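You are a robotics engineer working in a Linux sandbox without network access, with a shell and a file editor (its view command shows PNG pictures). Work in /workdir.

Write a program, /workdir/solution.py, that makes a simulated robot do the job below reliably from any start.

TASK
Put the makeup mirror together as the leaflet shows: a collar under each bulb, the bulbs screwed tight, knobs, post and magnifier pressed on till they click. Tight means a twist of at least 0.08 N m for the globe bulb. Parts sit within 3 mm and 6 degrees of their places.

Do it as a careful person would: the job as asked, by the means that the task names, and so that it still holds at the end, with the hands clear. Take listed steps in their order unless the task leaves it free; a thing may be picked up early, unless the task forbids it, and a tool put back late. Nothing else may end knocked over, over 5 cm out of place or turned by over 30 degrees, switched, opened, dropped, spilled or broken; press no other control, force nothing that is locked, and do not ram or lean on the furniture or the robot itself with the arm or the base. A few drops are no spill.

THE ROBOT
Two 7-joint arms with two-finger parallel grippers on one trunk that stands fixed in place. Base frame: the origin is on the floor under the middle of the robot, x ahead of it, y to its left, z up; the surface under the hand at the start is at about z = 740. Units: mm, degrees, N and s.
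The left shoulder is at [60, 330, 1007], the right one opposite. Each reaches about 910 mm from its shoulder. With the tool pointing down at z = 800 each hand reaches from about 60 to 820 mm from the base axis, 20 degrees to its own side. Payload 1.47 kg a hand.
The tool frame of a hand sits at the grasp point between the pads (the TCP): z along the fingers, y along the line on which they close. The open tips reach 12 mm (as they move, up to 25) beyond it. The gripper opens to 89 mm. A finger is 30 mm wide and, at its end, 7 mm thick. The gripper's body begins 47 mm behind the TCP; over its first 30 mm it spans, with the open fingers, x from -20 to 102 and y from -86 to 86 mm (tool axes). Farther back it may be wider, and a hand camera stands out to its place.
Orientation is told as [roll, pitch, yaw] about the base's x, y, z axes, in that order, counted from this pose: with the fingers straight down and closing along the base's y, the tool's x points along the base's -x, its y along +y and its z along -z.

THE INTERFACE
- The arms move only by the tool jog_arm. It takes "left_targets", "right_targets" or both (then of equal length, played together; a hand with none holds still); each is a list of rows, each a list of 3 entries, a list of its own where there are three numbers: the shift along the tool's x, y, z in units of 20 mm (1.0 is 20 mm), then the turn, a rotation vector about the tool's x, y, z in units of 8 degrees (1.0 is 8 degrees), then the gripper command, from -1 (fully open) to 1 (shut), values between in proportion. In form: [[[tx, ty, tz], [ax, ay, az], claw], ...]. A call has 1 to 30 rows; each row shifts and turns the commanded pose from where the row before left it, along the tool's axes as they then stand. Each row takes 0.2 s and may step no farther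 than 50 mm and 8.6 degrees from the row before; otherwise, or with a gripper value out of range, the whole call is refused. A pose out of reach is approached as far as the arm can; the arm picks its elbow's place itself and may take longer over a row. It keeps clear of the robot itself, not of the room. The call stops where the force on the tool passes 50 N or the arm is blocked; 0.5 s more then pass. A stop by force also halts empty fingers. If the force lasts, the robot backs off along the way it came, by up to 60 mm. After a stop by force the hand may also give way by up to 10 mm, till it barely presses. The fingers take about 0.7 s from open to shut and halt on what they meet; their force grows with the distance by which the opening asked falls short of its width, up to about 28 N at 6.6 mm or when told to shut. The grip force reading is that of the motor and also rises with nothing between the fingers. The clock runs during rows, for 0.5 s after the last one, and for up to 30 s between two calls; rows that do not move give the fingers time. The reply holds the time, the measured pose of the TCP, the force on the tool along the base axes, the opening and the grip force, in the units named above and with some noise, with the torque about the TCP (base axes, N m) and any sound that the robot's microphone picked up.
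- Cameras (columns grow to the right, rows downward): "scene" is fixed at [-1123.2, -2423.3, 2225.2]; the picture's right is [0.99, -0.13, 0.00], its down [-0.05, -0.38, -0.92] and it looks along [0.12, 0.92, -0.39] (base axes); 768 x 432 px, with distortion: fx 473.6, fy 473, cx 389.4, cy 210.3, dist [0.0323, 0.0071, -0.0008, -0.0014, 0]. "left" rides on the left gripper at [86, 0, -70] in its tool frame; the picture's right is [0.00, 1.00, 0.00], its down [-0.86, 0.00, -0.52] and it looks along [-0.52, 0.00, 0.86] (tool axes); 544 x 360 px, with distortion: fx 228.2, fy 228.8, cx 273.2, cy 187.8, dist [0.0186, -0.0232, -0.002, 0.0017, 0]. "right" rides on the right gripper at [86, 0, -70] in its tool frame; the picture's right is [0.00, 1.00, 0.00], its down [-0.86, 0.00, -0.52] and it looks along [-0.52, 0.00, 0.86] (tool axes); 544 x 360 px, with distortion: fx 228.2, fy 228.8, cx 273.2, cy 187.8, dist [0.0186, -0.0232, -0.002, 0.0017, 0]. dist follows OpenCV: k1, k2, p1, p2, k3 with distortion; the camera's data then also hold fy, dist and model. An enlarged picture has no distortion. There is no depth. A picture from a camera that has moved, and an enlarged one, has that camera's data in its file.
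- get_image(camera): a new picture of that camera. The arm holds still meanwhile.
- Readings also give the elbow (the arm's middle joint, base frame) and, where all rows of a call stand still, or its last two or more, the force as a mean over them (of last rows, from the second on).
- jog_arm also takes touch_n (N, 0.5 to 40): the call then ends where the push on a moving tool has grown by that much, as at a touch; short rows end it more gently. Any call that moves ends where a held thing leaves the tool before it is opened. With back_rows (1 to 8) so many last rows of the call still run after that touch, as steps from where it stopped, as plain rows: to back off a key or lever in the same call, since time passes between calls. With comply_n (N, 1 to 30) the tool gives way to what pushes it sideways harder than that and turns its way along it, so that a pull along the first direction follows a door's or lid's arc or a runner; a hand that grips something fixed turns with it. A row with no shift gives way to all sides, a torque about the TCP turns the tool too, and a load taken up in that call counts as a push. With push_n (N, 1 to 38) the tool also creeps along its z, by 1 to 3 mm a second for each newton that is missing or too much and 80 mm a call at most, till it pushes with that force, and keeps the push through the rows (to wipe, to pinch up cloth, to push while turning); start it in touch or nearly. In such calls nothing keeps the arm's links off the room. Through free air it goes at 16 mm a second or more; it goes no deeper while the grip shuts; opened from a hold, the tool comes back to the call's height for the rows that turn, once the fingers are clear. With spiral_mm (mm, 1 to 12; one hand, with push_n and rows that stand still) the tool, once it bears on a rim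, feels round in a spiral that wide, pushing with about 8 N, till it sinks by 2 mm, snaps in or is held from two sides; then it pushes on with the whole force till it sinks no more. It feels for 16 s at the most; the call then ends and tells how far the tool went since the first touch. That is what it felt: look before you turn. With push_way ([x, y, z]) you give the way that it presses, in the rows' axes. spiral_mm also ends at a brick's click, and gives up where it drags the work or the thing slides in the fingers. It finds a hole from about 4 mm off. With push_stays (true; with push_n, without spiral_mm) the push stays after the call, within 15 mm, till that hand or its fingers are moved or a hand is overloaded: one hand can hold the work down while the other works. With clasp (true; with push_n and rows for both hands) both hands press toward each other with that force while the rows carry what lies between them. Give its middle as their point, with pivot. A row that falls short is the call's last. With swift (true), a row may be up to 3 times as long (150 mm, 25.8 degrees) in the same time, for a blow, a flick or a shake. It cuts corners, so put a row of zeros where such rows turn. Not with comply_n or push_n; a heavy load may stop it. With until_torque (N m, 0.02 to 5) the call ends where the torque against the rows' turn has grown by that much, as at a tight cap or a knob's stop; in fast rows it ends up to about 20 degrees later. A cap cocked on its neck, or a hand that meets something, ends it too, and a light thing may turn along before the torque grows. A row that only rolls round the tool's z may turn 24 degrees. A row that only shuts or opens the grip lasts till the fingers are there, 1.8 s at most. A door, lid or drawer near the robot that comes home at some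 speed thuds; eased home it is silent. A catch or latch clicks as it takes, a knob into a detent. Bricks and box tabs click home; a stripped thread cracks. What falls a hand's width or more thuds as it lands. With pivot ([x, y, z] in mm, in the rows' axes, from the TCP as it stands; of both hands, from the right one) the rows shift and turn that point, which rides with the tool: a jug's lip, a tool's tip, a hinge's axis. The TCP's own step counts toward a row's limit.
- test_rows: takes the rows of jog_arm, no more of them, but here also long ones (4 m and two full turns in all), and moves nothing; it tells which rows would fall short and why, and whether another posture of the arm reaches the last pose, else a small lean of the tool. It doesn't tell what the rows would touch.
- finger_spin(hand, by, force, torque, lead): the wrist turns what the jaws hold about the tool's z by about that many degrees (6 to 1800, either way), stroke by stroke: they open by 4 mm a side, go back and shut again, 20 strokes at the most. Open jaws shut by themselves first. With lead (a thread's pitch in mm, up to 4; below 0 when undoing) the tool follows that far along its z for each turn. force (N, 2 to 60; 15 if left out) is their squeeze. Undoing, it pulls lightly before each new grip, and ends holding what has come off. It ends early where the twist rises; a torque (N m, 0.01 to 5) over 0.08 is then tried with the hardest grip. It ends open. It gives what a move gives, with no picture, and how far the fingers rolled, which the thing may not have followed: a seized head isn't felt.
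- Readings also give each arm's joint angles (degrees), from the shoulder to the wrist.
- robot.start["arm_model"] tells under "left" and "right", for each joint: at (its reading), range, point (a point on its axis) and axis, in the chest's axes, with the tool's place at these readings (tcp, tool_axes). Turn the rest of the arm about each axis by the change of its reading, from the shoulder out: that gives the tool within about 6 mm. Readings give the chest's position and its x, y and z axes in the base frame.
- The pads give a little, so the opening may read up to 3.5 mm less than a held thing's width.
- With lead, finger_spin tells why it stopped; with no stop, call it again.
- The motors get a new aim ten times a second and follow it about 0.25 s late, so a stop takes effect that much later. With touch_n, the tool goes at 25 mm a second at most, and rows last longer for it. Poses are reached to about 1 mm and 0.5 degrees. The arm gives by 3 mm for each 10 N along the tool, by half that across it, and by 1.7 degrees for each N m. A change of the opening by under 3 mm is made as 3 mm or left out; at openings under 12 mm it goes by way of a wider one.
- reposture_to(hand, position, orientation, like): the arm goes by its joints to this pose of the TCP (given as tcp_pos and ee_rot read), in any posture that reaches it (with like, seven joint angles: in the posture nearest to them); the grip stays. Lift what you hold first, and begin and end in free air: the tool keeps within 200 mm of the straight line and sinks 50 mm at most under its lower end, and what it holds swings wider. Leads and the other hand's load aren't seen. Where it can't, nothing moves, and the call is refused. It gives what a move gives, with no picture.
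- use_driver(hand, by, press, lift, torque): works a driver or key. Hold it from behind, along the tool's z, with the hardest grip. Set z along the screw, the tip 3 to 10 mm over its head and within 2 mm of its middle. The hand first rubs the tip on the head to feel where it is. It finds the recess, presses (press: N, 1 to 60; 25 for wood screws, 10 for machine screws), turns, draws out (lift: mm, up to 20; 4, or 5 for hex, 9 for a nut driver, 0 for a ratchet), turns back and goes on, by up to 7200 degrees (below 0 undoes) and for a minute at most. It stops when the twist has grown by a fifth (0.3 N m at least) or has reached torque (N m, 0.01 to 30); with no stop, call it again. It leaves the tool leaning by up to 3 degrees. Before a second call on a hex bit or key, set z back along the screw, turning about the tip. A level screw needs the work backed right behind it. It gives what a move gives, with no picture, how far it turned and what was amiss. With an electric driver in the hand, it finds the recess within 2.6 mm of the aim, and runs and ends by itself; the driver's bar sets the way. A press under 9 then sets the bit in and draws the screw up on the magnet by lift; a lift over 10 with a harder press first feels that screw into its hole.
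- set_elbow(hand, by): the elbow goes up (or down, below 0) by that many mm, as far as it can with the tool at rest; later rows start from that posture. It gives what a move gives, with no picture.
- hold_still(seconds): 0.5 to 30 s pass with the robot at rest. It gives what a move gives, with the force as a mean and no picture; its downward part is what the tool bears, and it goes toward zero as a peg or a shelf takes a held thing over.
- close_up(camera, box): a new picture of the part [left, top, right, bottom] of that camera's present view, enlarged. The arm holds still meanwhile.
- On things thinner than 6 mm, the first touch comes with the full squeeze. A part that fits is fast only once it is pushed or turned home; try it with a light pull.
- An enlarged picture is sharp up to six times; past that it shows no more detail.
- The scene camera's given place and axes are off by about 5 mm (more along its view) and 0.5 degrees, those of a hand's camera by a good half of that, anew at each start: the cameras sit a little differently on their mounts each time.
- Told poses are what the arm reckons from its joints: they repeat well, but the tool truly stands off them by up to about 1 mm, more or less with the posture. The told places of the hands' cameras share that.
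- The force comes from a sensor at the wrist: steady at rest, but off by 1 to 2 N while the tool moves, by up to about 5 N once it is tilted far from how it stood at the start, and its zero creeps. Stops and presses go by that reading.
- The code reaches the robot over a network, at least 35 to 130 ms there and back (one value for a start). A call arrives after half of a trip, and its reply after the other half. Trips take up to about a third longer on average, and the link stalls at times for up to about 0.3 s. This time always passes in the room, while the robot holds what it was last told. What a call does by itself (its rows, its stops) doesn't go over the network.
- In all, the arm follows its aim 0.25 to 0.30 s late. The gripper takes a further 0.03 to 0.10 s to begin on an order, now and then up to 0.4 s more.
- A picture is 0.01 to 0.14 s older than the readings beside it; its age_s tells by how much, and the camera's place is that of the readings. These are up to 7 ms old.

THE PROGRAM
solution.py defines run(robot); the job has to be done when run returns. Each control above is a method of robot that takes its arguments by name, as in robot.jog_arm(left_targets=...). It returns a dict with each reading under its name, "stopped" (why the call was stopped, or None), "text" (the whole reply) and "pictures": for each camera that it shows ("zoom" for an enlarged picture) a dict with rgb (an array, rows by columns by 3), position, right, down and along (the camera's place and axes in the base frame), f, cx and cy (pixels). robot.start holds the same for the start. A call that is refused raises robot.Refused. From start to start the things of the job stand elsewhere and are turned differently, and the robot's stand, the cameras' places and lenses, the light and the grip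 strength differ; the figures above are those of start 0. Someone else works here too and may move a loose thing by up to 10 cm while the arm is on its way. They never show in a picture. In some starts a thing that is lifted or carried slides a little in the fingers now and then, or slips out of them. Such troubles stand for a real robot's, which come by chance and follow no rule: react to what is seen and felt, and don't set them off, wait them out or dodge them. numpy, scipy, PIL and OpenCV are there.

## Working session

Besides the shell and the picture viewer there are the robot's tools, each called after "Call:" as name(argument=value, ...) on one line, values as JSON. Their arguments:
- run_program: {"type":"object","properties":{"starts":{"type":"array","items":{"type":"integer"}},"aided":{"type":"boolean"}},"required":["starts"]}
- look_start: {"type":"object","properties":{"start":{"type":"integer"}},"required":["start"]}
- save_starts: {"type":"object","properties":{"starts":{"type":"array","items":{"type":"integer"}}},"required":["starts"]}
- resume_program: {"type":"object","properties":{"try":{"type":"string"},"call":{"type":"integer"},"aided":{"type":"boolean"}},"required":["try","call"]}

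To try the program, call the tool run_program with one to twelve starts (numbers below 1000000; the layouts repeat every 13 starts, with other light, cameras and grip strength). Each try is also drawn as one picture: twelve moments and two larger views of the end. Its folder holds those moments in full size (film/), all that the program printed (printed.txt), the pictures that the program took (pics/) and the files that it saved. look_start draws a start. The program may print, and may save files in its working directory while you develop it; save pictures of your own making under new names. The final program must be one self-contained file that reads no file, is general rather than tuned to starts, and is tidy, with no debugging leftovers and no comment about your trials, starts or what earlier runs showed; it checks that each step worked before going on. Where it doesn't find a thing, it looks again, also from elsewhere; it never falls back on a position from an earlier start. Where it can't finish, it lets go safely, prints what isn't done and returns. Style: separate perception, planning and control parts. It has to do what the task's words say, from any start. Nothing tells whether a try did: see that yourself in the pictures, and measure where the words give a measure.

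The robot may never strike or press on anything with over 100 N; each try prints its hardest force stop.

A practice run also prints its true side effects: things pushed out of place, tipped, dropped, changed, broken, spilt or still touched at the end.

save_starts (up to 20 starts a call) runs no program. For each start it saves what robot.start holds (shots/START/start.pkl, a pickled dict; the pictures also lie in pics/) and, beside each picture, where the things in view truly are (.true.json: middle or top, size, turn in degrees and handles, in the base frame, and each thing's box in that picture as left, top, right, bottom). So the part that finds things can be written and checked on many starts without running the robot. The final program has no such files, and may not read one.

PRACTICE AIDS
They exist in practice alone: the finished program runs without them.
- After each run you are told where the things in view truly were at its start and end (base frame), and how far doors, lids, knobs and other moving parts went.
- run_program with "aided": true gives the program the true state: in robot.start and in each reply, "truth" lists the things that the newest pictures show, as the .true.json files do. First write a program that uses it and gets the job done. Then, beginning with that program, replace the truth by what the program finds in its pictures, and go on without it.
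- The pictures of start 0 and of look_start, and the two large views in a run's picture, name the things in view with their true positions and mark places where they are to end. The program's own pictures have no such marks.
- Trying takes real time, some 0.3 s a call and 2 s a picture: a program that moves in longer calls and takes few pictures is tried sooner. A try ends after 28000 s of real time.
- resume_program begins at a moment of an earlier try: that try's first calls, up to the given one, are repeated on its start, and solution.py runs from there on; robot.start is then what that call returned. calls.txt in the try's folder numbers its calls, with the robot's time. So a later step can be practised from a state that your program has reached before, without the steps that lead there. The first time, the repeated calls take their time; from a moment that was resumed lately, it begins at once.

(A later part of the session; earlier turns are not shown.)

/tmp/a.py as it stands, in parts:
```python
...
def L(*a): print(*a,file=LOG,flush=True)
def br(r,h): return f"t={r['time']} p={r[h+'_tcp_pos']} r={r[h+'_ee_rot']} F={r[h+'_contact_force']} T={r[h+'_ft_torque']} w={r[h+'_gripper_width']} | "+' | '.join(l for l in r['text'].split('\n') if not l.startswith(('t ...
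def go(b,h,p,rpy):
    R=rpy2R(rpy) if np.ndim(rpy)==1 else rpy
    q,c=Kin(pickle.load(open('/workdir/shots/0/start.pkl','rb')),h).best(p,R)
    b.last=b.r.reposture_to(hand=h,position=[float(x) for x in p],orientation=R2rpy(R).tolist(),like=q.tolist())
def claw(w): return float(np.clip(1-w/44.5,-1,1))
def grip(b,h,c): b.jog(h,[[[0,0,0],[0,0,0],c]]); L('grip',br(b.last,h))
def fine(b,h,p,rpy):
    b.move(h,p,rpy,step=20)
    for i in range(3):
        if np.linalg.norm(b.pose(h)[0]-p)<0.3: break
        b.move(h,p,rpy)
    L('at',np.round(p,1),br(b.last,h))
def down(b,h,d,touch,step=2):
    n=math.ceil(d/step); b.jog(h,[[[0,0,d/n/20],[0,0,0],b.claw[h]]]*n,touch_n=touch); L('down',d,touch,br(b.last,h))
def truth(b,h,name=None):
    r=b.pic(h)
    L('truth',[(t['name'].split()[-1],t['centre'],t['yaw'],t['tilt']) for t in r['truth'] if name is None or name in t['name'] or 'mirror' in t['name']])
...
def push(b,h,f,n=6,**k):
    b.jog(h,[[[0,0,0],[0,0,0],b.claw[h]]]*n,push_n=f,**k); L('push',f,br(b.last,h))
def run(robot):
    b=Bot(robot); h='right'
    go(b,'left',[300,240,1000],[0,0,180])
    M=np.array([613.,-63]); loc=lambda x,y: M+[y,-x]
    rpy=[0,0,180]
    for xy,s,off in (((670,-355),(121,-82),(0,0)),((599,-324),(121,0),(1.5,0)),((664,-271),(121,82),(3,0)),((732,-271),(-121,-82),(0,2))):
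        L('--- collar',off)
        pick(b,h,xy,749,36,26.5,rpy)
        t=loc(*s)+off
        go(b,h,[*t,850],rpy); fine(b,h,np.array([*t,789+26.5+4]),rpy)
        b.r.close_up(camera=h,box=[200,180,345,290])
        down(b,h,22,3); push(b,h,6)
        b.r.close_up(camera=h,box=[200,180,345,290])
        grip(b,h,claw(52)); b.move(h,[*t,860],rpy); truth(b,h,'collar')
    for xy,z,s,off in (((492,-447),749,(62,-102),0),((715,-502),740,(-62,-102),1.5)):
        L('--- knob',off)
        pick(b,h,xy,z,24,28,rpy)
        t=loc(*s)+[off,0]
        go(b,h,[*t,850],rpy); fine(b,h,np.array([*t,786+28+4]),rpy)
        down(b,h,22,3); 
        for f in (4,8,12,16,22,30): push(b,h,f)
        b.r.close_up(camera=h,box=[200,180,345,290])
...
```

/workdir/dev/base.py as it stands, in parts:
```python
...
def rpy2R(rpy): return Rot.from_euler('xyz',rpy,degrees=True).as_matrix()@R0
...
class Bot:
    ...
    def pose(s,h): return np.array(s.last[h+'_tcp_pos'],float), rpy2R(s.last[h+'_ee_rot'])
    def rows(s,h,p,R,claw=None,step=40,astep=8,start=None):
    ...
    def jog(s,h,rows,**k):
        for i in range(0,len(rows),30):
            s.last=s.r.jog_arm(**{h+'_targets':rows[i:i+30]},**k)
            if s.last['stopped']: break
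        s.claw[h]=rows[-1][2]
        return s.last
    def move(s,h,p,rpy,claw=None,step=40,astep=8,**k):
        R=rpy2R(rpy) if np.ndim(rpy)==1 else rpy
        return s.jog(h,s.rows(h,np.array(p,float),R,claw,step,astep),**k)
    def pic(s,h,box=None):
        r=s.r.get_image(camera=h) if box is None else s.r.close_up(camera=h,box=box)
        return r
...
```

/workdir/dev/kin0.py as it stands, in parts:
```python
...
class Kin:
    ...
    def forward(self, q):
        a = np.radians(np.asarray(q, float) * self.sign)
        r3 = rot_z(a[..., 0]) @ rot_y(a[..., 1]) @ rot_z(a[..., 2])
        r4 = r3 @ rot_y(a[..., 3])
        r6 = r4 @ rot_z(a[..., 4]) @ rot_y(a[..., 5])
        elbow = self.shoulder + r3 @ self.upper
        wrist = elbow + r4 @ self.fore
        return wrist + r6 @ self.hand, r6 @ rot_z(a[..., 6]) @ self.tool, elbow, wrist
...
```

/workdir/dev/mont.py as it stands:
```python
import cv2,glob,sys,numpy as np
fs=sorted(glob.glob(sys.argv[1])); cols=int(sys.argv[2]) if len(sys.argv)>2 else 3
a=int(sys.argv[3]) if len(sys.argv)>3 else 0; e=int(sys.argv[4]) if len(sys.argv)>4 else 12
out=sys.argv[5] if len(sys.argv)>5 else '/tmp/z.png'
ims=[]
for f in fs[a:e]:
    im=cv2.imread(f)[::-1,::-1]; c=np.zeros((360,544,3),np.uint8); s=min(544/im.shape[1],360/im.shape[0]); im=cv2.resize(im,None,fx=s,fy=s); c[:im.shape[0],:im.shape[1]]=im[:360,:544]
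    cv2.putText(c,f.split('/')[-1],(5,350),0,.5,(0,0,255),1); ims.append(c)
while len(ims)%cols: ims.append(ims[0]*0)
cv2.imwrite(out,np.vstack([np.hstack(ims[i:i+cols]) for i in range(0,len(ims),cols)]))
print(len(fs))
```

```bash
cd /workdir; cut -c1-260 runs/009_start3/log.txt | grep -v '^grip' | sed 's/ T=\[[^]]*\]//; s/ r=\[[^]]*\]//; s/t=[0-9.]* //' ; python3 dev/mont.py 'runs/009_start3/pics/*zoom.png' 4 0 16 /tmp/z.png
```

```text
--- collar (0, 0)
at [ 670.  -355.   775.5] p=[670.4, -355.5, 775.7] F=[0.0, -0.4, 0.3] w=52.0 | 
at [ 531.  -184.   819.5] p=[530.8, -183.5, 819.3] F=[-0.2, -0.2, -0.2] w=36.0 | 
down 22 3 p=[530.5, -182.9, 801.3] F=[0.1, 0.8, 0.0] w=36.0 | stopped in row 11 (right hand): touch
push 6 p=[530.7, -182.8, 801.3] F=[-2.3, 1.1, 5.5] w=36.0 | 
truth [('mirror', [613.0, -63.0, 769.0], -90.0, 0), ('collar', [594.0, -237.0, 755.0], -174.0, 0), ('collar', [599.0, -324.0, 755.0], 84.0, 0), ('collar', [664.0, -271.0, 755.0], -90.0, 0), ('collar', [746.0, -392.0, 755.0], 59.0, 0), ('collar', [732.0, -271.0
--- collar (1.5, 0)
at [ 599.  -324.   775.5] p=[598.3, -323.7, 774.5] F=[0.0, -0.3, -0.1] w=52.0 | 
at [ 614.5 -184.   819.5] p=[614.5, -183.9, 819.6] F=[-0.2, -0.3, -0.1] w=35.6 | 
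down 22 3 p=[615.0, -183.8, 814.8] F=[-0.3, -0.1, 0.3] w=35.6 | stopped in row 5 (right hand): touch
push 6 p=[615.5, -183.5, 814.8] F=[-0.7, -0.8, 5.7] w=35.6 | 
truth [('mirror', [613.0, -63.0, 769.0], -90.0, 0), ('collar', [594.0, -237.0, 755.0], -174.0, 0), ('collar', [617.0, -185.0, 790.0], 78.0, 32), ('collar', [664.0, -271.0, 755.0], -90.0, 0), ('collar', [746.0, -392.0, 755.0], 59.0, 0), ('collar', [732.0, -271.
--- collar (3, 0)
at [ 664.  -271.   775.5] p=[663.9, -271.5, 776.1] F=[-0.2, -0.3, -0.5] w=51.6 | 
at [ 698.  -184.   819.5] p=[698.3, -184.2, 819.3] F=[-0.1, -0.1, -0.5] w=36.0 | 
down 22 3 p=[698.6, -183.7, 816.3] F=[-0.3, -0.2, 0.0] w=36.0 | stopped in row 5 (right hand): touch
push 6 p=[699.0, -183.6, 816.3] F=[-0.9, -0.7, 6.0] w=36.0 | 
truth [('mirror', [613.0, -63.0, 769.0], -90.0, 0), ('collar', [594.0, -237.0, 755.0], -174.0, 0), ('collar', [617.0, -185.0, 790.0], 78.0, 32), ('collar', [701.0, -184.0, 790.0], -92.0, 35), ('collar', [746.0, -392.0, 755.0], 59.0, 0), ('collar', [732.0, -271
--- collar (0, 2)
at [ 732.  -271.   775.5] p=[731.5, -271.4, 776.2] F=[-0.1, 0.0, -0.3] w=52.0 | 
at [531.   60.  819.5] p=[530.7, 58.8, 818.5] F=[-0.5, -0.1, -0.5] w=36.0 | 
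down 22 3 p=[530.7, 59.1, 814.8] F=[-0.1, -1.0, 0.0] w=36.0 | stopped in row 5 (right hand): touch
push 6 p=[530.8, 59.2, 814.9] F=[-3.2, -3.0, 6.2] w=36.0 | 
truth [('mirror', [613.0, -63.0, 769.0], -90.0, 0), ('collar', [594.0, -237.0, 755.0], -174.0, 0), ('collar', [617.0, -185.0, 789.0], 78.0, 32), ('collar', [701.0, -184.0, 790.0], -92.0, 35), ('collar', [746.0, -392.0, 755.0], 59.0, 0), ('collar', [530.0, 57.0
--- knob 0
at [ 492 -447  777] p=[492.5, -446.7, 777.4] F=[-0.1, -0.2, -0.2] w=40.0 | 
at [ 511. -125.  818.] p=[510.4, -125.8, 818.2] F=[-0.4, 0.0, -0.3] w=23.6 | 
down 22 3 p=[510.3, -124.9, 811.3] F=[-0.6, 0.0, 0.2] w=23.6 | stopped in row 5 (right hand): touch
push 4 p=[510.0, -124.3, 810.3] F=[-0.6, 1.3, 2.4] w=23.6 | 
push 8 p=[510.0, -124.6, 804.6] F=[-4.0, 1.1, 7.8] w=23.6 | 
push 12 p=[510.1, -124.4, 804.5] F=[-5.7, 0.4, 11.7] w=23.6 | 
push 16 p=[510.2, -124.4, 804.5] F=[-7.4, -0.7, 15.8] w=23.6 | 
push 22 p=[510.2, -124.4, 804.3] F=[-10.3, -2.1, 21.7] w=23.6 | 
push 30 p=[511.7, -124.3, 800.9] F=[-12.0, -3.3, 29.7] w=23.6 | 
truth [('mirror', [613.0, -63.0, 769.0], -90.0, 0), ('knob', [511.0, -126.0, 784.0], 165.0, 0), ('knob', [715.0, -502.0, 748.0], -60.0, 0)]
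--- knob 1.5
at [ 715 -502  768] p=[715.2, -501.9, 767.3] F=[-1.6, 0.1, 0.9] w=39.6 | 
at [512.5  -1.  818. ] p=[511.7, -0.6, 817.5] F=[-0.6, -0.3, -0.3] w=24.0 | 
down 22 3 p=[512.2, -0.5, 811.8] F=[-0.3, 0.0, 0.0] w=24.0 | stopped in row 6 (right hand): touch
push 4 p=[512.2, -0.6, 811.8] F=[-1.9, -0.1, 4.5] w=24.0 | 
push 8 p=[512.6, -0.4, 811.8] F=[-2.5, -0.4, 7.6] w=24.0 | 
push 12 p=[512.9, -0.1, 811.6] F=[-3.6, -2.5, 12.5] w=24.0 | 
push 16 p=[514.9, 0.3, 809.2] F=[-1.2, -2.7, 14.7] w=24.0 | 
push 22 p=[515.5, 0.3, 806.3] F=[-4.5, -4.6, 21.0] w=24.0 | 
push 30 p=[515.5, 0.3, 806.3] F=[-7.4, -6.5, 29.6] w=24.0 | 
truth [('mirror', [613.0, -63.0, 769.0], -90.0, 0), ('knob', [511.0, -125.0, 784.0], 165.0, 0), ('knob', [515.0, -2.0, 788.0], -60.0, 31)]
--- post
at [ 524 -273  790] p=[524.0, -272.9, 790.1] F=[0.0, 0.2, 0.0] w=34.0 | 
at [516. -63. 815.] p=[516.2, -63.4, 814.7] F=[0.1, 0.2, -0.2] w=18.0 | 
down 22 3 p=[516.3, -62.7, 807.9] F=[0.7, 0.8, -0.3] w=18.0 | stopped in row 6 (right hand): touch
push 4 p=[516.4, -62.7, 803.7] F=[-1.1, 2.1, 2.9] w=18.0 | 
push 8 p=[516.9, -62.6, 803.6] F=[-3.5, 0.7, 8.4] w=18.0 | 
push 12 p=[516.9, -62.6, 803.5] F=[-4.1, -0.1, 11.6] w=18.0 | 
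push 16 p=[516.8, -62.1, 802.4] F=[-4.8, -0.7, 14.3] w=18.0 | heard: snap
push 22 p=[516.8, -62.1, 802.4] F=[-8.7, -3.0, 21.8] w=18.0 | 
push 30 p=[517.6, -62.1, 800.5] F=[-11.1, -4.9, 29.1] w=18.0 | 
truth [('mirror', [613.0, -63.0, 769.0], -90.0, 0), ('post', [517.0, -63.0, 782.0], -89.0, 0)]
--- magn
at [ 462 -291  779] p=[462.2, -290.7, 779.4] F=[-0.3, 0.4, 0.0] w=65.6 | 
at [516. -63. 838.] p=[515.8, -62.9, 837.9] F=[-0.3, 0.3, -0.5] w=53.6 | 
down 22 3 p=[516.4, -62.6, 823.4] F=[-0.3, 0.9, 0.5] w=53.6 | stopped in row 10 (right hand): touch
push 4 p=[516.5, -62.6, 823.3] F=[-1.0, 1.3, 3.8] w=53.6 | 
push 8 p=[516.7, -62.4, 823.3] F=[-1.0, 0.8, 6.5] w=53.6 | 
push 12 p=[516.8, -62.3, 823.2] F=[-3.1, -0.5, 11.9] w=53.6 | 
push 16 p=[516.9, -62.3, 823.1] F=[-5.2, -1.8, 15.8] w=53.6 | 
push 22 p=[517.0, -62.1, 823.0] F=[-8.0, -3.4, 21.3] w=53.6 | 
push 30 p=[517.7, -61.9, 821.6] F=[-12.0, -5.9, 29.3] w=53.2 | heard: snap
truth [('mirror', [613.0, -63.0, 769.0], -90.0, 0), ('post', [517.0, -63.0, 782.0], -90.0, 0)]
13
```

View /tmp/z.png

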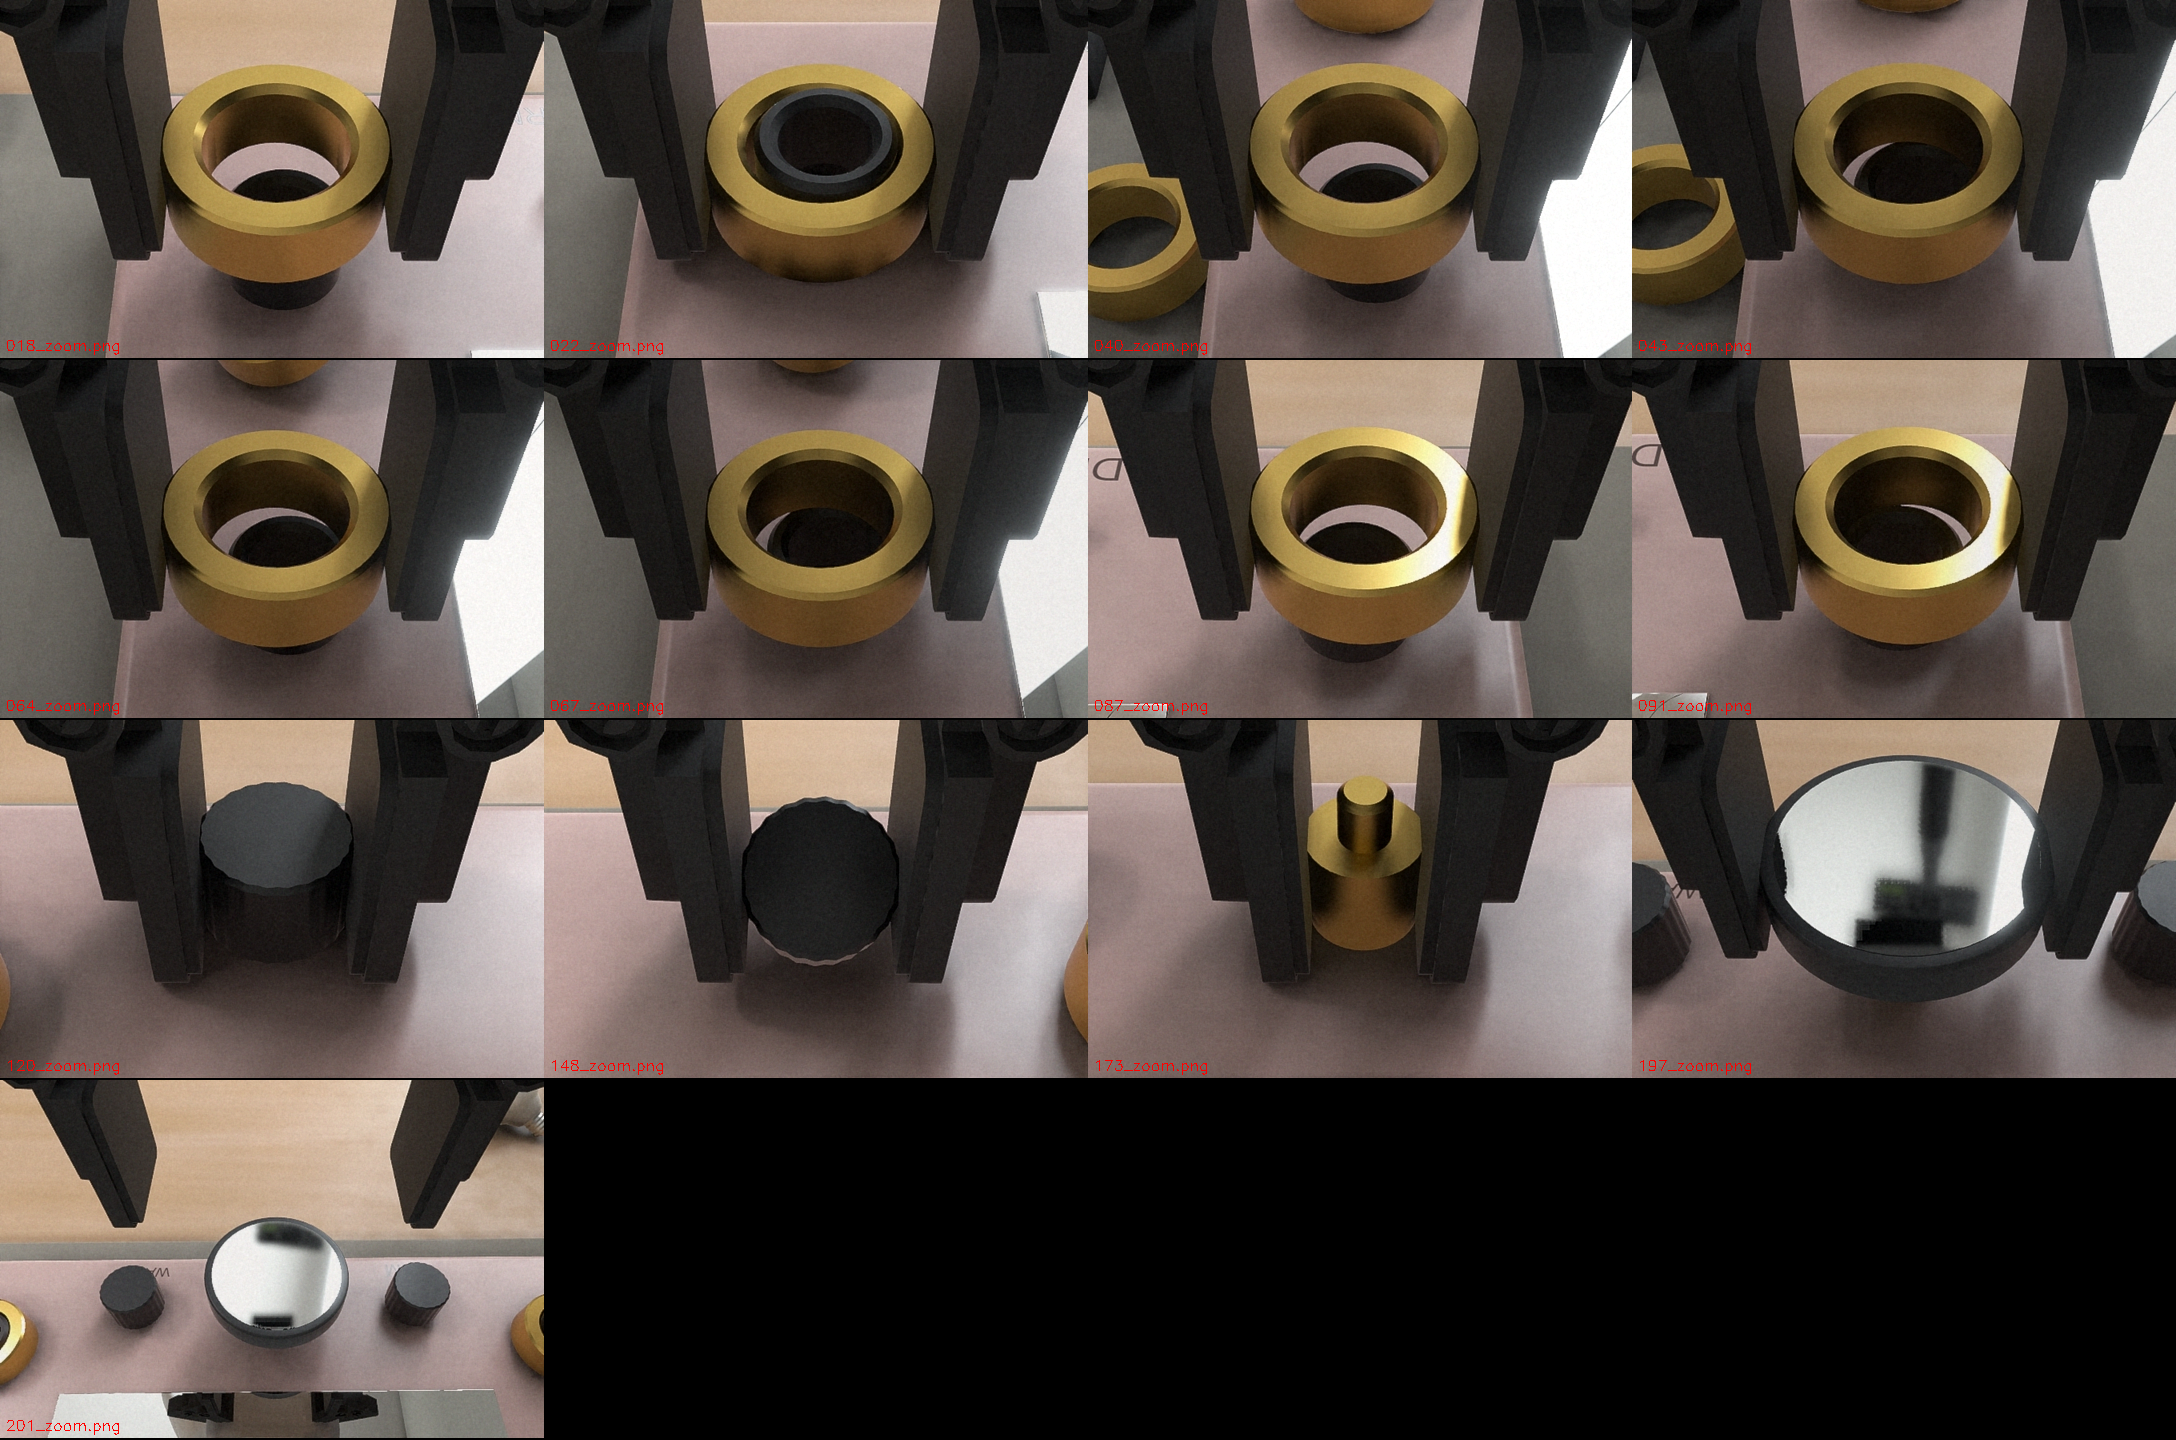

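```bash
cd /workdir; tail -4 runs/009_start3/calls.txt | cut -c1-200; python3 - <<'E'
s=open('/tmp/a.py').read()
s=s[:s.index('def run')]
s+='''
def run(robot):
    b=Bot(robot); h='right'
    b.last=robot.hold_still(seconds=0.5)
    M=np.array([613.,-63]); loc=lambda x,y: M+[y,-x]
    rpy=[0,0,180]
    grip(b,h,1)
    for s,k in (((62,-102),{}),((-62,-102),dict(comply_n=2))):
        t=loc(*s)
        go(b,h,[*t,880],rpy); fine(b,h,np.array([*t,792+24.4+5]),rpy)
        down(b,h,12,3); 
        for f in (10,20,26,30,34,38): push(b,h,f,**k)
        b.move(h,[*t,870],rpy); truth(b,h,'knob')
'''
open('/tmp/a.py','w').write(s)
E
cat dev/base.py dev/kin0.py /tmp/a.py > solution.py
```

```text
168 213.2 s jog_arm
169 214.2 s jog_arm
170 214.3 s get_image
171 214.4 s close_up
```

Call:
resume_program(try="009_start3", call=171, aided=true)

```text
start 3: the program ran to its end; ended at 254 s after 30 calls; force stops 0; side effects: none; picture: runs/010_start3/film.png
truly, at the start (base frame, mm): makeup mirror middle [613.0, -63.0, 769.0], turned -90.0 degrees; bulb collar middle [594.0, -237.0, 755.0], turned -174.0 degrees; bulb collar middle [599.0, -324.0, 755.0], turned 84.0 degrees; bulb collar middle [664.0, -271.0, 755.0], turned -90.0 degrees; bulb collar middle [746.0, -392.0, 755.0], turned 59.0 degrees; bulb collar middle [732.0, -271.0, 755.0], turned -90.0 degrees; bulb collar middle [670.0, -355.0, 755.0], turned -90.0 degrees; globe bulb middle [473.0, 303.0, 769.0], turned 33.0 degrees; globe bulb middle [615.0, 351.0, 760.0], turned 10.0 degrees; globe bulb middle [757.0, 280.0, 766.0], turned 41.0 degrees; globe bulb middle [338.0, 112.0, 757.0], turned -13.0 degrees; globe bulb middle [622.0, 257.0, 784.0], turned -90.0 degrees; globe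 bulb middle [690.0, 315.0, 769.0], turned 49.0 degrees; control knob middle [492.0, -447.0, 757.0], turned 166.0 degrees; control knob middle [715.0, -502.0, 748.0], turned -60.0 degrees; magnifier post middle [524.0, -273.0, 770.0], turned -90.0 degrees
truly, at the end (base frame, mm): makeup mirror middle [614.0, -63.0, 769.0], turned -90.0 degrees; bulb collar middle [594.0, -237.0, 755.0], turned -174.0 degrees; bulb collar middle [617.0, -185.0, 789.0], turned 77.0 degrees; bulb collar middle [702.0, -184.0, 790.0], turned -92.0 degrees; bulb collar middle [746.0, -392.0, 755.0], turned 59.0 degrees; bulb collar middle [531.0, 57.0, 781.0], turned -93.0 degrees; bulb collar middle [532.0, -184.0, 781.0], turned -90.0 degrees; globe bulb middle [473.0, 303.0, 769.0], turned 33.0 degrees; globe bulb middle [615.0, 351.0, 760.0], turned 10.0 degrees; globe bulb middle [757.0, 280.0, 766.0], turned 41.0 degrees; globe bulb middle [338.0, 112.0, 757.0], turned -13.0 degrees; globe bulb middle [622.0, 257.0, 784.0], turned -90.0 degrees; globe bulb middle [689.0, 315.0, 769.0], turned 49.0 degrees; control knob middle [512.0, -125.0, 783.0], turned 166.0 degrees; control knob middle [512.0, -1.0, 783.0], turned -55.0 degrees; magnifier post middle [518.0, -63.0, 782.0], turned -90.0 degrees
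```

```bash
cd /workdir; cut -c1-260 $(ls -d runs/*/ | tail -1)log.txt | grep -v '^grip' | sed 's/ T=\[[^]]*\]//; s/t=[0-9.]* //'
```

```text
at [ 511.  -125.   821.4] p=[510.7, -124.8, 821.5] r=[0.0, 0.0, -179.8] F=[-0.4, -0.1, -0.1] w=0.0 | 
down 12 3 p=[511.5, -124.8, 817.1] r=[0.0, 0.0, -179.8] F=[-0.5, 0.2, 0.5] w=0.0 | stopped in row 5 (right hand): touch
push 10 p=[511.9, -124.8, 816.9] r=[-0.2, 0.1, -179.8] F=[-2.3, -0.2, 8.9] w=0.0 | 
push 20 p=[512.0, -124.6, 816.7] r=[-0.2, 0.1, -179.8] F=[-7.6, -2.7, 20.3] w=0.0 | 
push 26 p=[512.1, -124.5, 816.6] r=[-0.2, 0.1, -179.8] F=[-10.1, -4.0, 26.4] w=0.0 | 
push 30 p=[512.2, -124.4, 816.5] r=[-0.1, 0.0, -179.8] F=[-12.1, -4.9, 30.2] w=0.0 | 
push 34 p=[512.1, -124.2, 815.7] r=[-0.1, 0.0, -179.8] F=[-14.0, -5.9, 34.6] w=0.0 | heard: snap
push 38 p=[512.1, -124.1, 815.7] r=[-0.1, 0.0, -179.8] F=[-15.7, -6.9, 38.4] w=0.0 | 
truth [('mirror', [614.0, -63.0, 769.0], -90.0, 0), ('knob', [512.0, -125.0, 783.0], 166.0, 0), ('knob', [512.0, -1.0, 784.0], -55.0, 0)]
at [511.   -1.  821.4] p=[511.7, -1.0, 821.2] r=[0.0, 0.0, 179.9] F=[-0.2, 0.0, 0.2] w=0.0 | 
down 12 3 p=[512.0, -0.8, 816.9] r=[0.0, 0.0, 179.9] F=[-0.1, -0.1, 0.7] w=0.0 | stopped in row 4 (right hand): touch
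push 10 p=[512.0, -0.6, 816.7] r=[-0.2, 0.4, 179.9] F=[0.2, 0.4, 8.4] w=0.0 | 
push 20 p=[512.2, -0.6, 816.5] r=[-0.4, 0.1, -179.9] F=[-0.9, -1.6, 17.8] w=0.0 | 
push 26 p=[511.9, -0.7, 815.7] r=[-0.3, 0.1, -179.8] F=[-1.9, -0.8, 24.9] w=0.0 | heard: snap
push 30 p=[511.9, -0.8, 815.7] r=[-0.5, 0.0, -179.8] F=[-0.5, -0.7, 29.7] w=0.0 | 
push 34 p=[511.9, -0.8, 815.6] r=[-0.6, 0.2, -179.8] F=[-1.0, -1.0, 34.1] w=0.0 | 
push 38 p=[512.0, -0.8, 815.6] r=[-0.6, -0.1, -179.8] F=[-1.1, -0.6, 38.0] w=0.0 | 
truth [('mirror', [614.0, -63.0, 769.0], -90.0, 0), ('knob', [512.0, -125.0, 783.0], 166.0, 0), ('knob', [512.0, -1.0, 783.0], -55.0, 0)]
```

```bash
cd /workdir; python3 - <<'E'
s=open('/tmp/a.py').read()
s=s[:s.index('def run')]
s+='''
def Rz(a): return Rot.from_euler('z',a,degrees=True).as_matrix()
def arc(b,h,c,ang,drop,cl,step=8,**k):
    p,R=b.pose(h); n=math.ceil(abs(ang)/step); rows=[]
    for i in range(n):
        Q=Rz(ang/n); p2=c+Q@(p-c)-[0,0,drop/n]; R2=Q@R
        rows.append([(R.T@(p2-p)/20).tolist(),(np.degrees(Rot.from_matrix(R.T@R2).as_rotvec())/8).tolist(),cl]); p,R=p2,R2
    b.jog(h,rows,**k)
def run(robot):
    b=Bot(robot); h='left'
    b.last=robot.hold_still(seconds=0.5)
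    go(b,'right',[300,-330,1000],[0,0,180])
    rpy=[0,0,180]
    R=rpy2R([0,20,180]); L(R[:,2])
    if R[0,2]<0: R=rpy2R([0,-20,180])
    g=np.array([622,257,794.]); off=-8*R[:,2]
    go(b,h,g+off+[0,0,90],R); grip(b,h,claw(60)); fine(b,h,g+off,R); grip(b,h,1); b.move(h,g+off+[0,0,100],R)
    c=np.array([531.5,57.5,825.]); R=Rz(35)@R; off=-8*R[:,2]
    go(b,h,c+off+[0,0,50],R); fine(b,h,c+off+[0,0,12],R)
    b.jog(h,b.rows(h,c+off-[0,0,6],R,step=2),touch_n=3); L('down',br(b.last,h)); truth(b,h,'bulb')
    p0,R0_=b.pose(h); c=p0+8*R0_[:,2]
    tot=0
    for i in range(20):
        L('pre',br(b.last,h))
        arc(b,h,c,-70,.5,1,until_torque=0.12); L('stroke',i,br(b.last,h))
        if b.last['stopped']: break
        grip(b,h,claw(52)); c[2]-=.5; p0[2]-=.5
        arc(b,h,c,70,0,claw(52)); b.move(h,p0,R); grip(b,h,1)
        if i in (0,1,5): L([t for t in b.pic(h)['truth'] if 'globe' in t['name'] and t['centre'][2]>800])
    for i in range(14):
        L([(t['centre'],t['yaw']) for t in b.pic(h)['truth'] if 'globe' in t['name'] and t['centre'][2]>800])
        arc(b,h,c,-3,0,1); L('more',br(b.last,h))
    grip(b,h,claw(60)); truth(b,h,'bulb')
'''
open('/tmp/a.py','w').write(s)
E
cat dev/base.py dev/kin0.py /tmp/a.py > solution.py
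```

```text
(no output)
```

Call:
resume_program(try="009_start3", call=171, aided=true)

```text
start 3: the program ran to its end; ended at 384 s after 131 calls; force stops 0; side effects: none; picture: runs/011_start3/film.png
truly, at the start (base frame, mm): makeup mirror middle [613.0, -63.0, 769.0], turned -90.0 degrees; bulb collar middle [594.0, -237.0, 755.0], turned -174.0 degrees; bulb collar middle [599.0, -324.0, 755.0], turned 84.0 degrees; bulb collar middle [664.0, -271.0, 755.0], turned -90.0 degrees; bulb collar middle [746.0, -392.0, 755.0], turned 59.0 degrees; bulb collar middle [732.0, -271.0, 755.0], turned -90.0 degrees; bulb collar middle [670.0, -355.0, 755.0], turned -90.0 degrees; globe bulb middle [473.0, 303.0, 769.0], turned 33.0 degrees; globe bulb middle [615.0, 351.0, 760.0], turned 10.0 degrees; globe bulb middle [757.0, 280.0, 766.0], turned 41.0 degrees; globe bulb middle [338.0, 112.0, 757.0], turned -13.0 degrees; globe bulb middle [622.0, 257.0, 784.0], turned -90.0 degrees; globe bulb middle [690.0, 315.0, 769.0], turned 49.0 degrees; control knob middle [492.0, -447.0, 757.0], turned 166.0 degrees; control knob middle [715.0, -502.0, 748.0], turned -60.0 degrees; magnifier post middle [524.0, -273.0, 770.0], turned -90.0 degrees
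truly, at the end (base frame, mm): makeup mirror middle [613.0, -63.0, 769.0], turned -90.0 degrees; bulb collar middle [594.0, -237.0, 755.0], turned -174.0 degrees; bulb collar middle [616.0, -185.0, 789.0], turned 77.0 degrees; bulb collar middle [701.0, -184.0, 790.0], turned -92.0 degrees; bulb collar middle [746.0, -392.0, 755.0], turned 59.0 degrees; bulb collar middle [530.0, 57.0, 781.0], turned -93.0 degrees; bulb collar middle [531.0, -184.0, 781.0], turned -90.0 degrees; globe bulb middle [473.0, 303.0, 769.0], turned 33.0 degrees; globe bulb middle [615.0, 351.0, 760.0], turned 11.0 degrees; globe bulb middle [757.0, 280.0, 766.0], turned 41.0 degrees; globe bulb middle [338.0, 112.0, 757.0], turned -13.0 degrees; globe bulb middle [530.0, 57.0, 806.0], turned -125.0 degrees; globe bulb middle [689.0, 315.0, 769.0], turned 49.0 degrees; control knob middle [511.0, -125.0, 784.0], turned 165.0 degrees; control knob middle [511.0, -1.0, 784.0], turned -55.0 degrees; magnifier middle [517.0, -63.0, 802.0], turned 127.0 degrees
```

```bash
cd /workdir; cut -c1-260 $(ls -d runs/*/ | tail -1)log.txt | grep -v '^grip' | grep -v '^pre' | sed 's/t=[0-9.]* //'
```

```text
[ 3.42020143e-01 -4.18853874e-17 -9.39692621e-01]
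at [619.3 257.  801.5] p=[618.8, 257.4, 802.0] r=[0.1, 19.7, -180.0] F=[0.5, -0.2, 0.0] T=[0.03, 0.06, 0.01] w=60.0 | 
at [529.3  55.9 844.5] p=[529.0, 55.1, 844.2] r=[-0.1, 20.0, -144.8] F=[0.2, -0.1, -0.3] T=[-0.01, 0.01, 0.0] w=39.6 | 
down p=[529.6, 56.3, 834.4] r=[0.5, 20.2, -144.5] F=[2.1, 0.0, 0.3] T=[0.04, -0.03, 0.02] w=39.6 | stopped in row 8 (left hand): touch
truth [('mirror', [613.0, -63.0, 769.0], -90.0, 0), ('collar', [594.0, -237.0, 755.0], -174.0, 0), ('collar', [617.0, -185.0, 789.0], 77.0, 31), ('collar', [701.0, -184.0, 790.0], -92.0, 35), ('collar', [746.0, -392.0, 755.0], 59.0, 0), ('collar', [531.0, 57.0
stroke 0 p=[529.9, 59.2, 834.3] r=[0.7, 20.6, 145.0] F=[2.8, -1.1, 1.2] T=[-0.02, -0.14, 0.02] w=39.6 | 
[{'name': 'globe bulb', 'centre': [531.0, 57.0, 814.0], 'size': [40.0, 40.0, 61.0], 'yaw': -126.0, 'tilt': 0, 'foot_top_z': [784.0, 845.0]}]
stroke 1 p=[529.8, 58.5, 832.9] r=[-0.2, 20.2, 144.4] F=[3.0, -2.6, 0.5] T=[0.09, 0.18, 0.01] w=39.6 | 
[{'name': 'globe bulb', 'centre': [531.0, 57.0, 814.0], 'size': [40.0, 40.0, 61.0], 'yaw': 164.0, 'tilt': 0, 'foot_top_z': [783.0, 844.0]}]
stroke 2 p=[529.3, 58.7, 832.7] r=[-0.1, 20.0, 144.9] F=[1.0, -1.2, 0.0] T=[0.02, 0.01, 0.02] w=39.6 | 
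stroke 3 p=[529.3, 58.4, 833.0] r=[0.0, 19.8, 144.6] F=[0.5, -2.0, -0.1] T=[0.0, 0.02, -0.02] w=39.2 | 
stroke 4 p=[529.8, 57.9, 831.5] r=[-0.3, 20.1, 144.9] F=[3.3, -2.6, 0.0] T=[0.04, 0.05, 0.02] w=38.8 | 
stroke 5 p=[529.4, 58.4, 831.5] r=[0.1, 20.1, 144.8] F=[0.8, -2.7, -0.2] T=[0.18, 0.08, -0.01] w=39.2 | 
[{'name': 'globe bulb', 'centre': [531.0, 57.0, 812.0], 'size': [40.0, 40.0, 61.0], 'yaw': -117.0, 'tilt': 0, 'foot_top_z': [781.0, 842.0]}]
stroke 6 p=[529.0, 58.9, 830.8] r=[0.3, 20.2, 144.7] F=[1.0, -3.2, 0.3] T=[0.06, -0.01, 0.01] w=39.6 | 
stroke 7 p=[529.5, 58.1, 831.0] r=[-0.2, 19.9, 144.5] F=[0.5, 0.3, -0.1] T=[0.06, -0.02, 0.03] w=39.6 | 
stroke 8 p=[530.0, 58.0, 830.0] r=[0.0, 20.2, 144.7] F=[-0.1, -0.9, 0.1] T=[0.13, -0.03, 0.03] w=39.6 | 
stroke 9 p=[529.7, 58.2, 829.5] r=[-0.2, 19.8, 145.0] F=[0.2, -2.9, -0.1] T=[0.0, -0.02, 0.02] w=39.6 | 
stroke 10 p=[529.6, 58.3, 830.0] r=[0.1, 20.3, 144.7] F=[0.2, -3.2, -0.3] T=[0.09, 0.02, -0.01] w=39.6 | 
stroke 11 p=[529.7, 58.3, 829.0] r=[0.1, 20.3, 144.6] F=[0.1, -2.4, 1.9] T=[0.04, -0.07, 0.06] w=39.2 | 
stroke 12 p=[529.6, 58.3, 828.7] r=[0.0, 20.4, 144.6] F=[-0.1, -3.2, 2.6] T=[0.17, 0.02, 0.04] w=39.2 | 
stroke 13 p=[529.7, 58.3, 827.3] r=[0.2, 19.9, 144.7] F=[0.9, -2.7, 0.4] T=[0.04, 0.07, 0.01] w=39.2 | 
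stroke 14 p=[529.2, 58.5, 826.3] r=[0.1, 19.8, 144.9] F=[0.5, -2.6, 0.1] T=[0.13, 0.0, -0.01] w=39.6 | 
stroke 15 p=[529.0, 58.8, 825.7] r=[0.2, 19.9, 145.3] F=[0.2, -2.3, 0.0] T=[-0.01, 0.02, 0.0] w=39.6 | 
stroke 16 p=[530.0, 57.1, 826.0] r=[-0.2, 20.2, -170.8] F=[1.3, -0.4, -0.4] T=[0.01, 0.03, -0.09] w=39.6 | stopped in row 4 (left hand): the torque grew by the amount asked; the commanded pose is now the measured one
[([530.0, 57.0, 806.0], -124.0)]
more p=[530.2, 57.2, 826.0] r=[-0.2, 20.2, -172.1] F=[0.2, -1.4, 0.1] T=[-0.01, -0.04, 0.69] w=39.6 | 
[([530.0, 57.0, 806.0], -125.0)]
more p=[530.5, 57.3, 826.0] r=[-0.1, 20.2, -175.2] F=[2.7, -2.5, -0.3] T=[0.02, -0.03, 0.63] w=39.6 | 
[([530.0, 57.0, 806.0], -125.0)]
more p=[530.0, 57.3, 826.0] r=[-0.1, 20.4, -178.6] F=[1.7, -2.0, 0.0] T=[0.02, -0.05, 0.56] w=39.2 | 
[([530.0, 57.0, 806.0], -125.0)]
more p=[530.7, 57.5, 825.9] r=[0.0, 20.5, 178.7] F=[3.1, -2.8, -0.1] T=[0.05, 0.06, 0.73] w=38.8 | 
[([530.0, 57.0, 806.0], -125.0)]
more p=[530.2, 57.5, 825.9] r=[0.0, 20.3, 176.0] F=[2.0, -2.5, 0.5] T=[0.03, -0.01, 0.88] w=39.2 | 
[([530.0, 57.0, 806.0], -125.0)]
more p=[530.8, 57.5, 825.9] r=[0.1, 20.3, 173.2] F=[3.2, -2.6, 0.1] T=[0.03, 0.06, 0.85] w=39.6 | 
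[([530.0, 57.0, 806.0], -125.0)]
more p=[530.4, 57.6, 825.8] r=[0.0, 20.4, 169.9] F=[2.8, -1.7, 0.2] T=[-0.07, 0.04, 0.76] w=39.6 | 
[([530.0, 57.0, 806.0], -125.0)]
more p=[530.5, 57.6, 825.7] r=[0.0, 20.2, 166.7] F=[0.6, -2.3, -0.5] T=[0.04, -0.03, 0.73] w=39.6 | 
[([530.0, 57.0, 806.0], -125.0)]
more p=[530.3, 57.8, 825.7] r=[0.1, 20.3, 163.8] F=[-0.1, -2.0, 0.7] T=[-0.02, 0.0, 0.65] w=39.6 | 
[([530.0, 57.0, 806.0], -125.0)]
more p=[530.2, 57.7, 825.7] r=[0.0, 20.2, 160.4] F=[1.1, -2.1, -0.2] T=[-0.12, -0.01, 0.55] w=39.2 | 
[([530.0, 57.0, 806.0], -125.0)]
more p=[530.4, 57.8, 825.7] r=[0.1, 20.3, 157.7] F=[2.3, -2.4, 0.0] T=[0.01, 0.03, 0.63] w=39.2 | 
[([530.0, 57.0, 806.0], -125.0)]
more p=[529.8, 58.0, 825.7] r=[0.1, 20.3, 155.1] F=[-1.0, -1.7, 0.3] T=[-0.04, 0.0, 0.74] w=39.2 | 
[([530.0, 57.0, 806.0], -125.0)]
more p=[530.9, 57.5, 825.7] r=[0.2, 20.3, 152.0] F=[0.8, -3.4, -0.4] T=[-0.01, 0.01, 0.92] w=39.2 | 
[([530.0, 57.0, 806.0], -125.0)]
more p=[530.4, 57.7, 825.7] r=[0.0, 20.4, 148.7] F=[1.2, -4.1, 0.1] T=[0.01, 0.02, 0.82] w=39.6 | 
truth [('mirror', [613.0, -63.0, 769.0], -90.0, 0), ('collar', [594.0, -237.0, 755.0], -174.0, 0), ('collar', [616.0, -185.0, 789.0], 77.0, 31), ('collar', [701.0, -184.0, 790.0], -92.0, 35), ('collar', [746.0, -392.0, 755.0], 59.0, 0), ('collar', [530.0, 57.0
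```

```bash
cd /workdir; python3 - <<'E'
import pickle,numpy as np,sys
sys.path.insert(0,'dev'); from base import *
d=pickle.load(open('runs/007_start15/data.pkl','rb'))
for v in (d['views'][0],d['fingers'][0],d['fingers'][2]):
    p=v['pic']; print({k:(x if k!='rgb' else x.shape) for k,x in p.items()}); t,R=v['pose']
    print(R.T@(np.array(p['position'])-t), R.T@np.array([p['right'],p['down'],p['along']]).T)
s=pickle.load(open('shots/0/start.pkl','rb')); print(s['arm_model']['left']['range']); print(s['text'][-600:])
exec(open('dev/kin0.py').read())
k=Kin(s,'left'); print(k.upper,k.fore,k.hand,k.tool,k.sign,k.shoulder)
for q4 in (0,10,20,30,50,90,150): print(q4,np.linalg.norm(k.forward([0,0,0,q4,0,0,0])[3]-k.shoulder))
E
ls runs/005_start0 runs/006_start0; cat runs/009_start3/pics/018_zoom.json; python3 dev/mont.py 'runs/004_start0/pics/*zoom.png' 4 9 17 /tmp/z.png
```

```text
{'position': array([ 500.1, -149.2, 1059.2]), 'right': array([ 0.0028, -1.    ,  0.0037]), 'down': array([-1.    , -0.0028, -0.0029]), 'along': array([ 0.0029, -0.0037, -1.    ]), 'f': 228.2, 'cx': 273.2, 'cy': 187.8, 'fy': 228.8, 'dist': array([ 0.0186, -0.0232, -0.002 ,  0.0017,  0.    ]), 'model': 'radial', 'age_s': 0.018, 'rgb': (360, 544, 3)}
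[ 85.83248703  -0.10723444 -69.17790595] [[ 1.33207294e-03 -8.55968581e-01 -5.17052232e-01]
 [ 1.00000841e+00  2.01655993e-03 -7.71719391e-04]
 [ 1.71571822e-03 -5.17039623e-01  8.55966409e-01]]
{'position': array([ 474.4, -443. ,  969. ]), 'right': array([-4.988e-01, -8.667e-01, -1.000e-04]), 'down': array([-0.7424,  0.4272,  0.5161]), 'along': array([-0.4473,  0.2575, -0.8565]), 'f': 814.6, 'cx': 552.5, 'cy': -61.1, 'age_s': 0.026, 'rgb': (358, 544, 3)}
[ 8.62761406e+01  2.56949031e-02 -6.90495250e+01] [[ 1.37635196e-03 -8.55635191e-01 -5.17617251e-01]
 [ 9.99984217e-01  1.23394750e-03  6.48458526e-04]
 [ 1.02402342e-04 -5.17594153e-01  8.55597891e-01]]
{'position': array([ 474.5, -443. ,  969. ]), 'right': array([-4.988e-01, -8.667e-01, -1.000e-04]), 'down': array([-0.7424,  0.4272,  0.5161]), 'along': array([-0.4473,  0.2575, -0.8565]), 'f': 819.0, 'cx': 276.9, 'cy': -61.5, 'age_s': 0.043, 'rgb': (358, 544, 3)}
[ 8.63627430e+01 -2.43050969e-02 -6.90493738e+01] [[ 1.37635196e-03 -8.55635191e-01 -5.17617251e-01]
 [ 9.99984217e-01  1.23394750e-03  6.48458526e-04]
 [ 1.02402342e-04 -5.17594153e-01  8.55597891e-01]]
[[-175.0, 175.0], [-116.0, 118.0], [-175.0, 175.0], [-3.0, 181.0], [-175.0, 175.0], [-95.0, 178.0], [-175.0, 175.0]]
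 [0.0, 0.0, 0.0]
left_ft_torque: [0.0, 0.0, 0.0]
left_gripper_width: 88.9
left_gripper_force: 0.0
left_joint angles: [48.0, -11.7, -20.3, 119.4, -4.2, 71.6, -150.5]
left_elbow: [66.2, 350.1, 1304.0]
right_tcp_pos: [415.9, -203.1, 1017.3]
right_ee_rot: [0.0, 0.0, 0.0]
right_contact_force: [0.0, 0.0, 0.0]
right_ft_torque: [0.0, 0.0, 0.0]
right_gripper_width: 88.9
right_gripper_force: 0.1
right_joint angles: [65.5, -25.7, -38.6, 127.5, -16.4, 73.7, -145.6]
right_elbow: [51.8, -425.1, 1289.0]
chest position: [-0.1, 0.0, 1007.1]
chest axes: [[1.0, -0.0003, 0.0], [0.0003, 1.0, 0.0], [0.0, 0.0, 1.0]]
[ 52.48073702   0.         293.00425443] [-77.52793718  -0.         342.43713104] [-75.95915093  -0.         246.88786172] [[-1.  0.  0.]
 [-0. -1.  0.]
 [ 0.  0.  1.]] [-1.  1. -1.  1. -1.  1. -1.] [  59.9  330.  1007.1]
0 635.9348367574906
10 644.6849408622122
20 648.5628091316383
30 647.5383156675815
50 630.8521101417621
90 541.5295260064838
150 292.96390205864964
runs/005_start0:
calls.txt
f-0.2.pkl
f-0.5.pkl
f-1.pkl
f0.2.pkl
f0.4.pkl
f0.6.pkl
f0.8.pkl
f0.pkl
f1.pkl
film
film.png
pics
printed.txt
solution.py
v0.pkl
v1.pkl
v2.pkl
v3.pkl
v4.pkl
v5.pkl
z0_0.pkl
z0_1.pkl
z0_2.pkl
z0_3.pkl
z1_0.pkl
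z1_1.pkl
z1_2.pkl
z1_3.pkl
z2_0.pkl
z2_1.pkl
z2_2.pkl
z2_3.pkl
z3_0.pkl
z3_1.pkl
z3_2.pkl
z3_3.pkl
z4_0.pkl
z4_1.pkl
z4_2.pkl
z4_3.pkl
z5_0.pkl
z5_1.pkl
z5_2.pkl
z5_3.pkl

runs/006_start0:
calls.txt
film
film.png
hand_front.pkl
hand_front13.pkl
hand_front44.pkl
hand_side.pkl
held.pkl
heldz.pkl
in.pkl
in2.pkl
over.pkl
pics
printed.txt
solution.py
{"position": [617.6, -183.4, 888.1], "right": [-0.0013, -1.0, 0.0002], "down": [-0.8543, 0.0011, 0.5198], "along": [-0.5198, 0.0005, -0.8543], "f": 744.8, "cx": 274.7, "cy": 25.3, "age_s": 0.046}17
```

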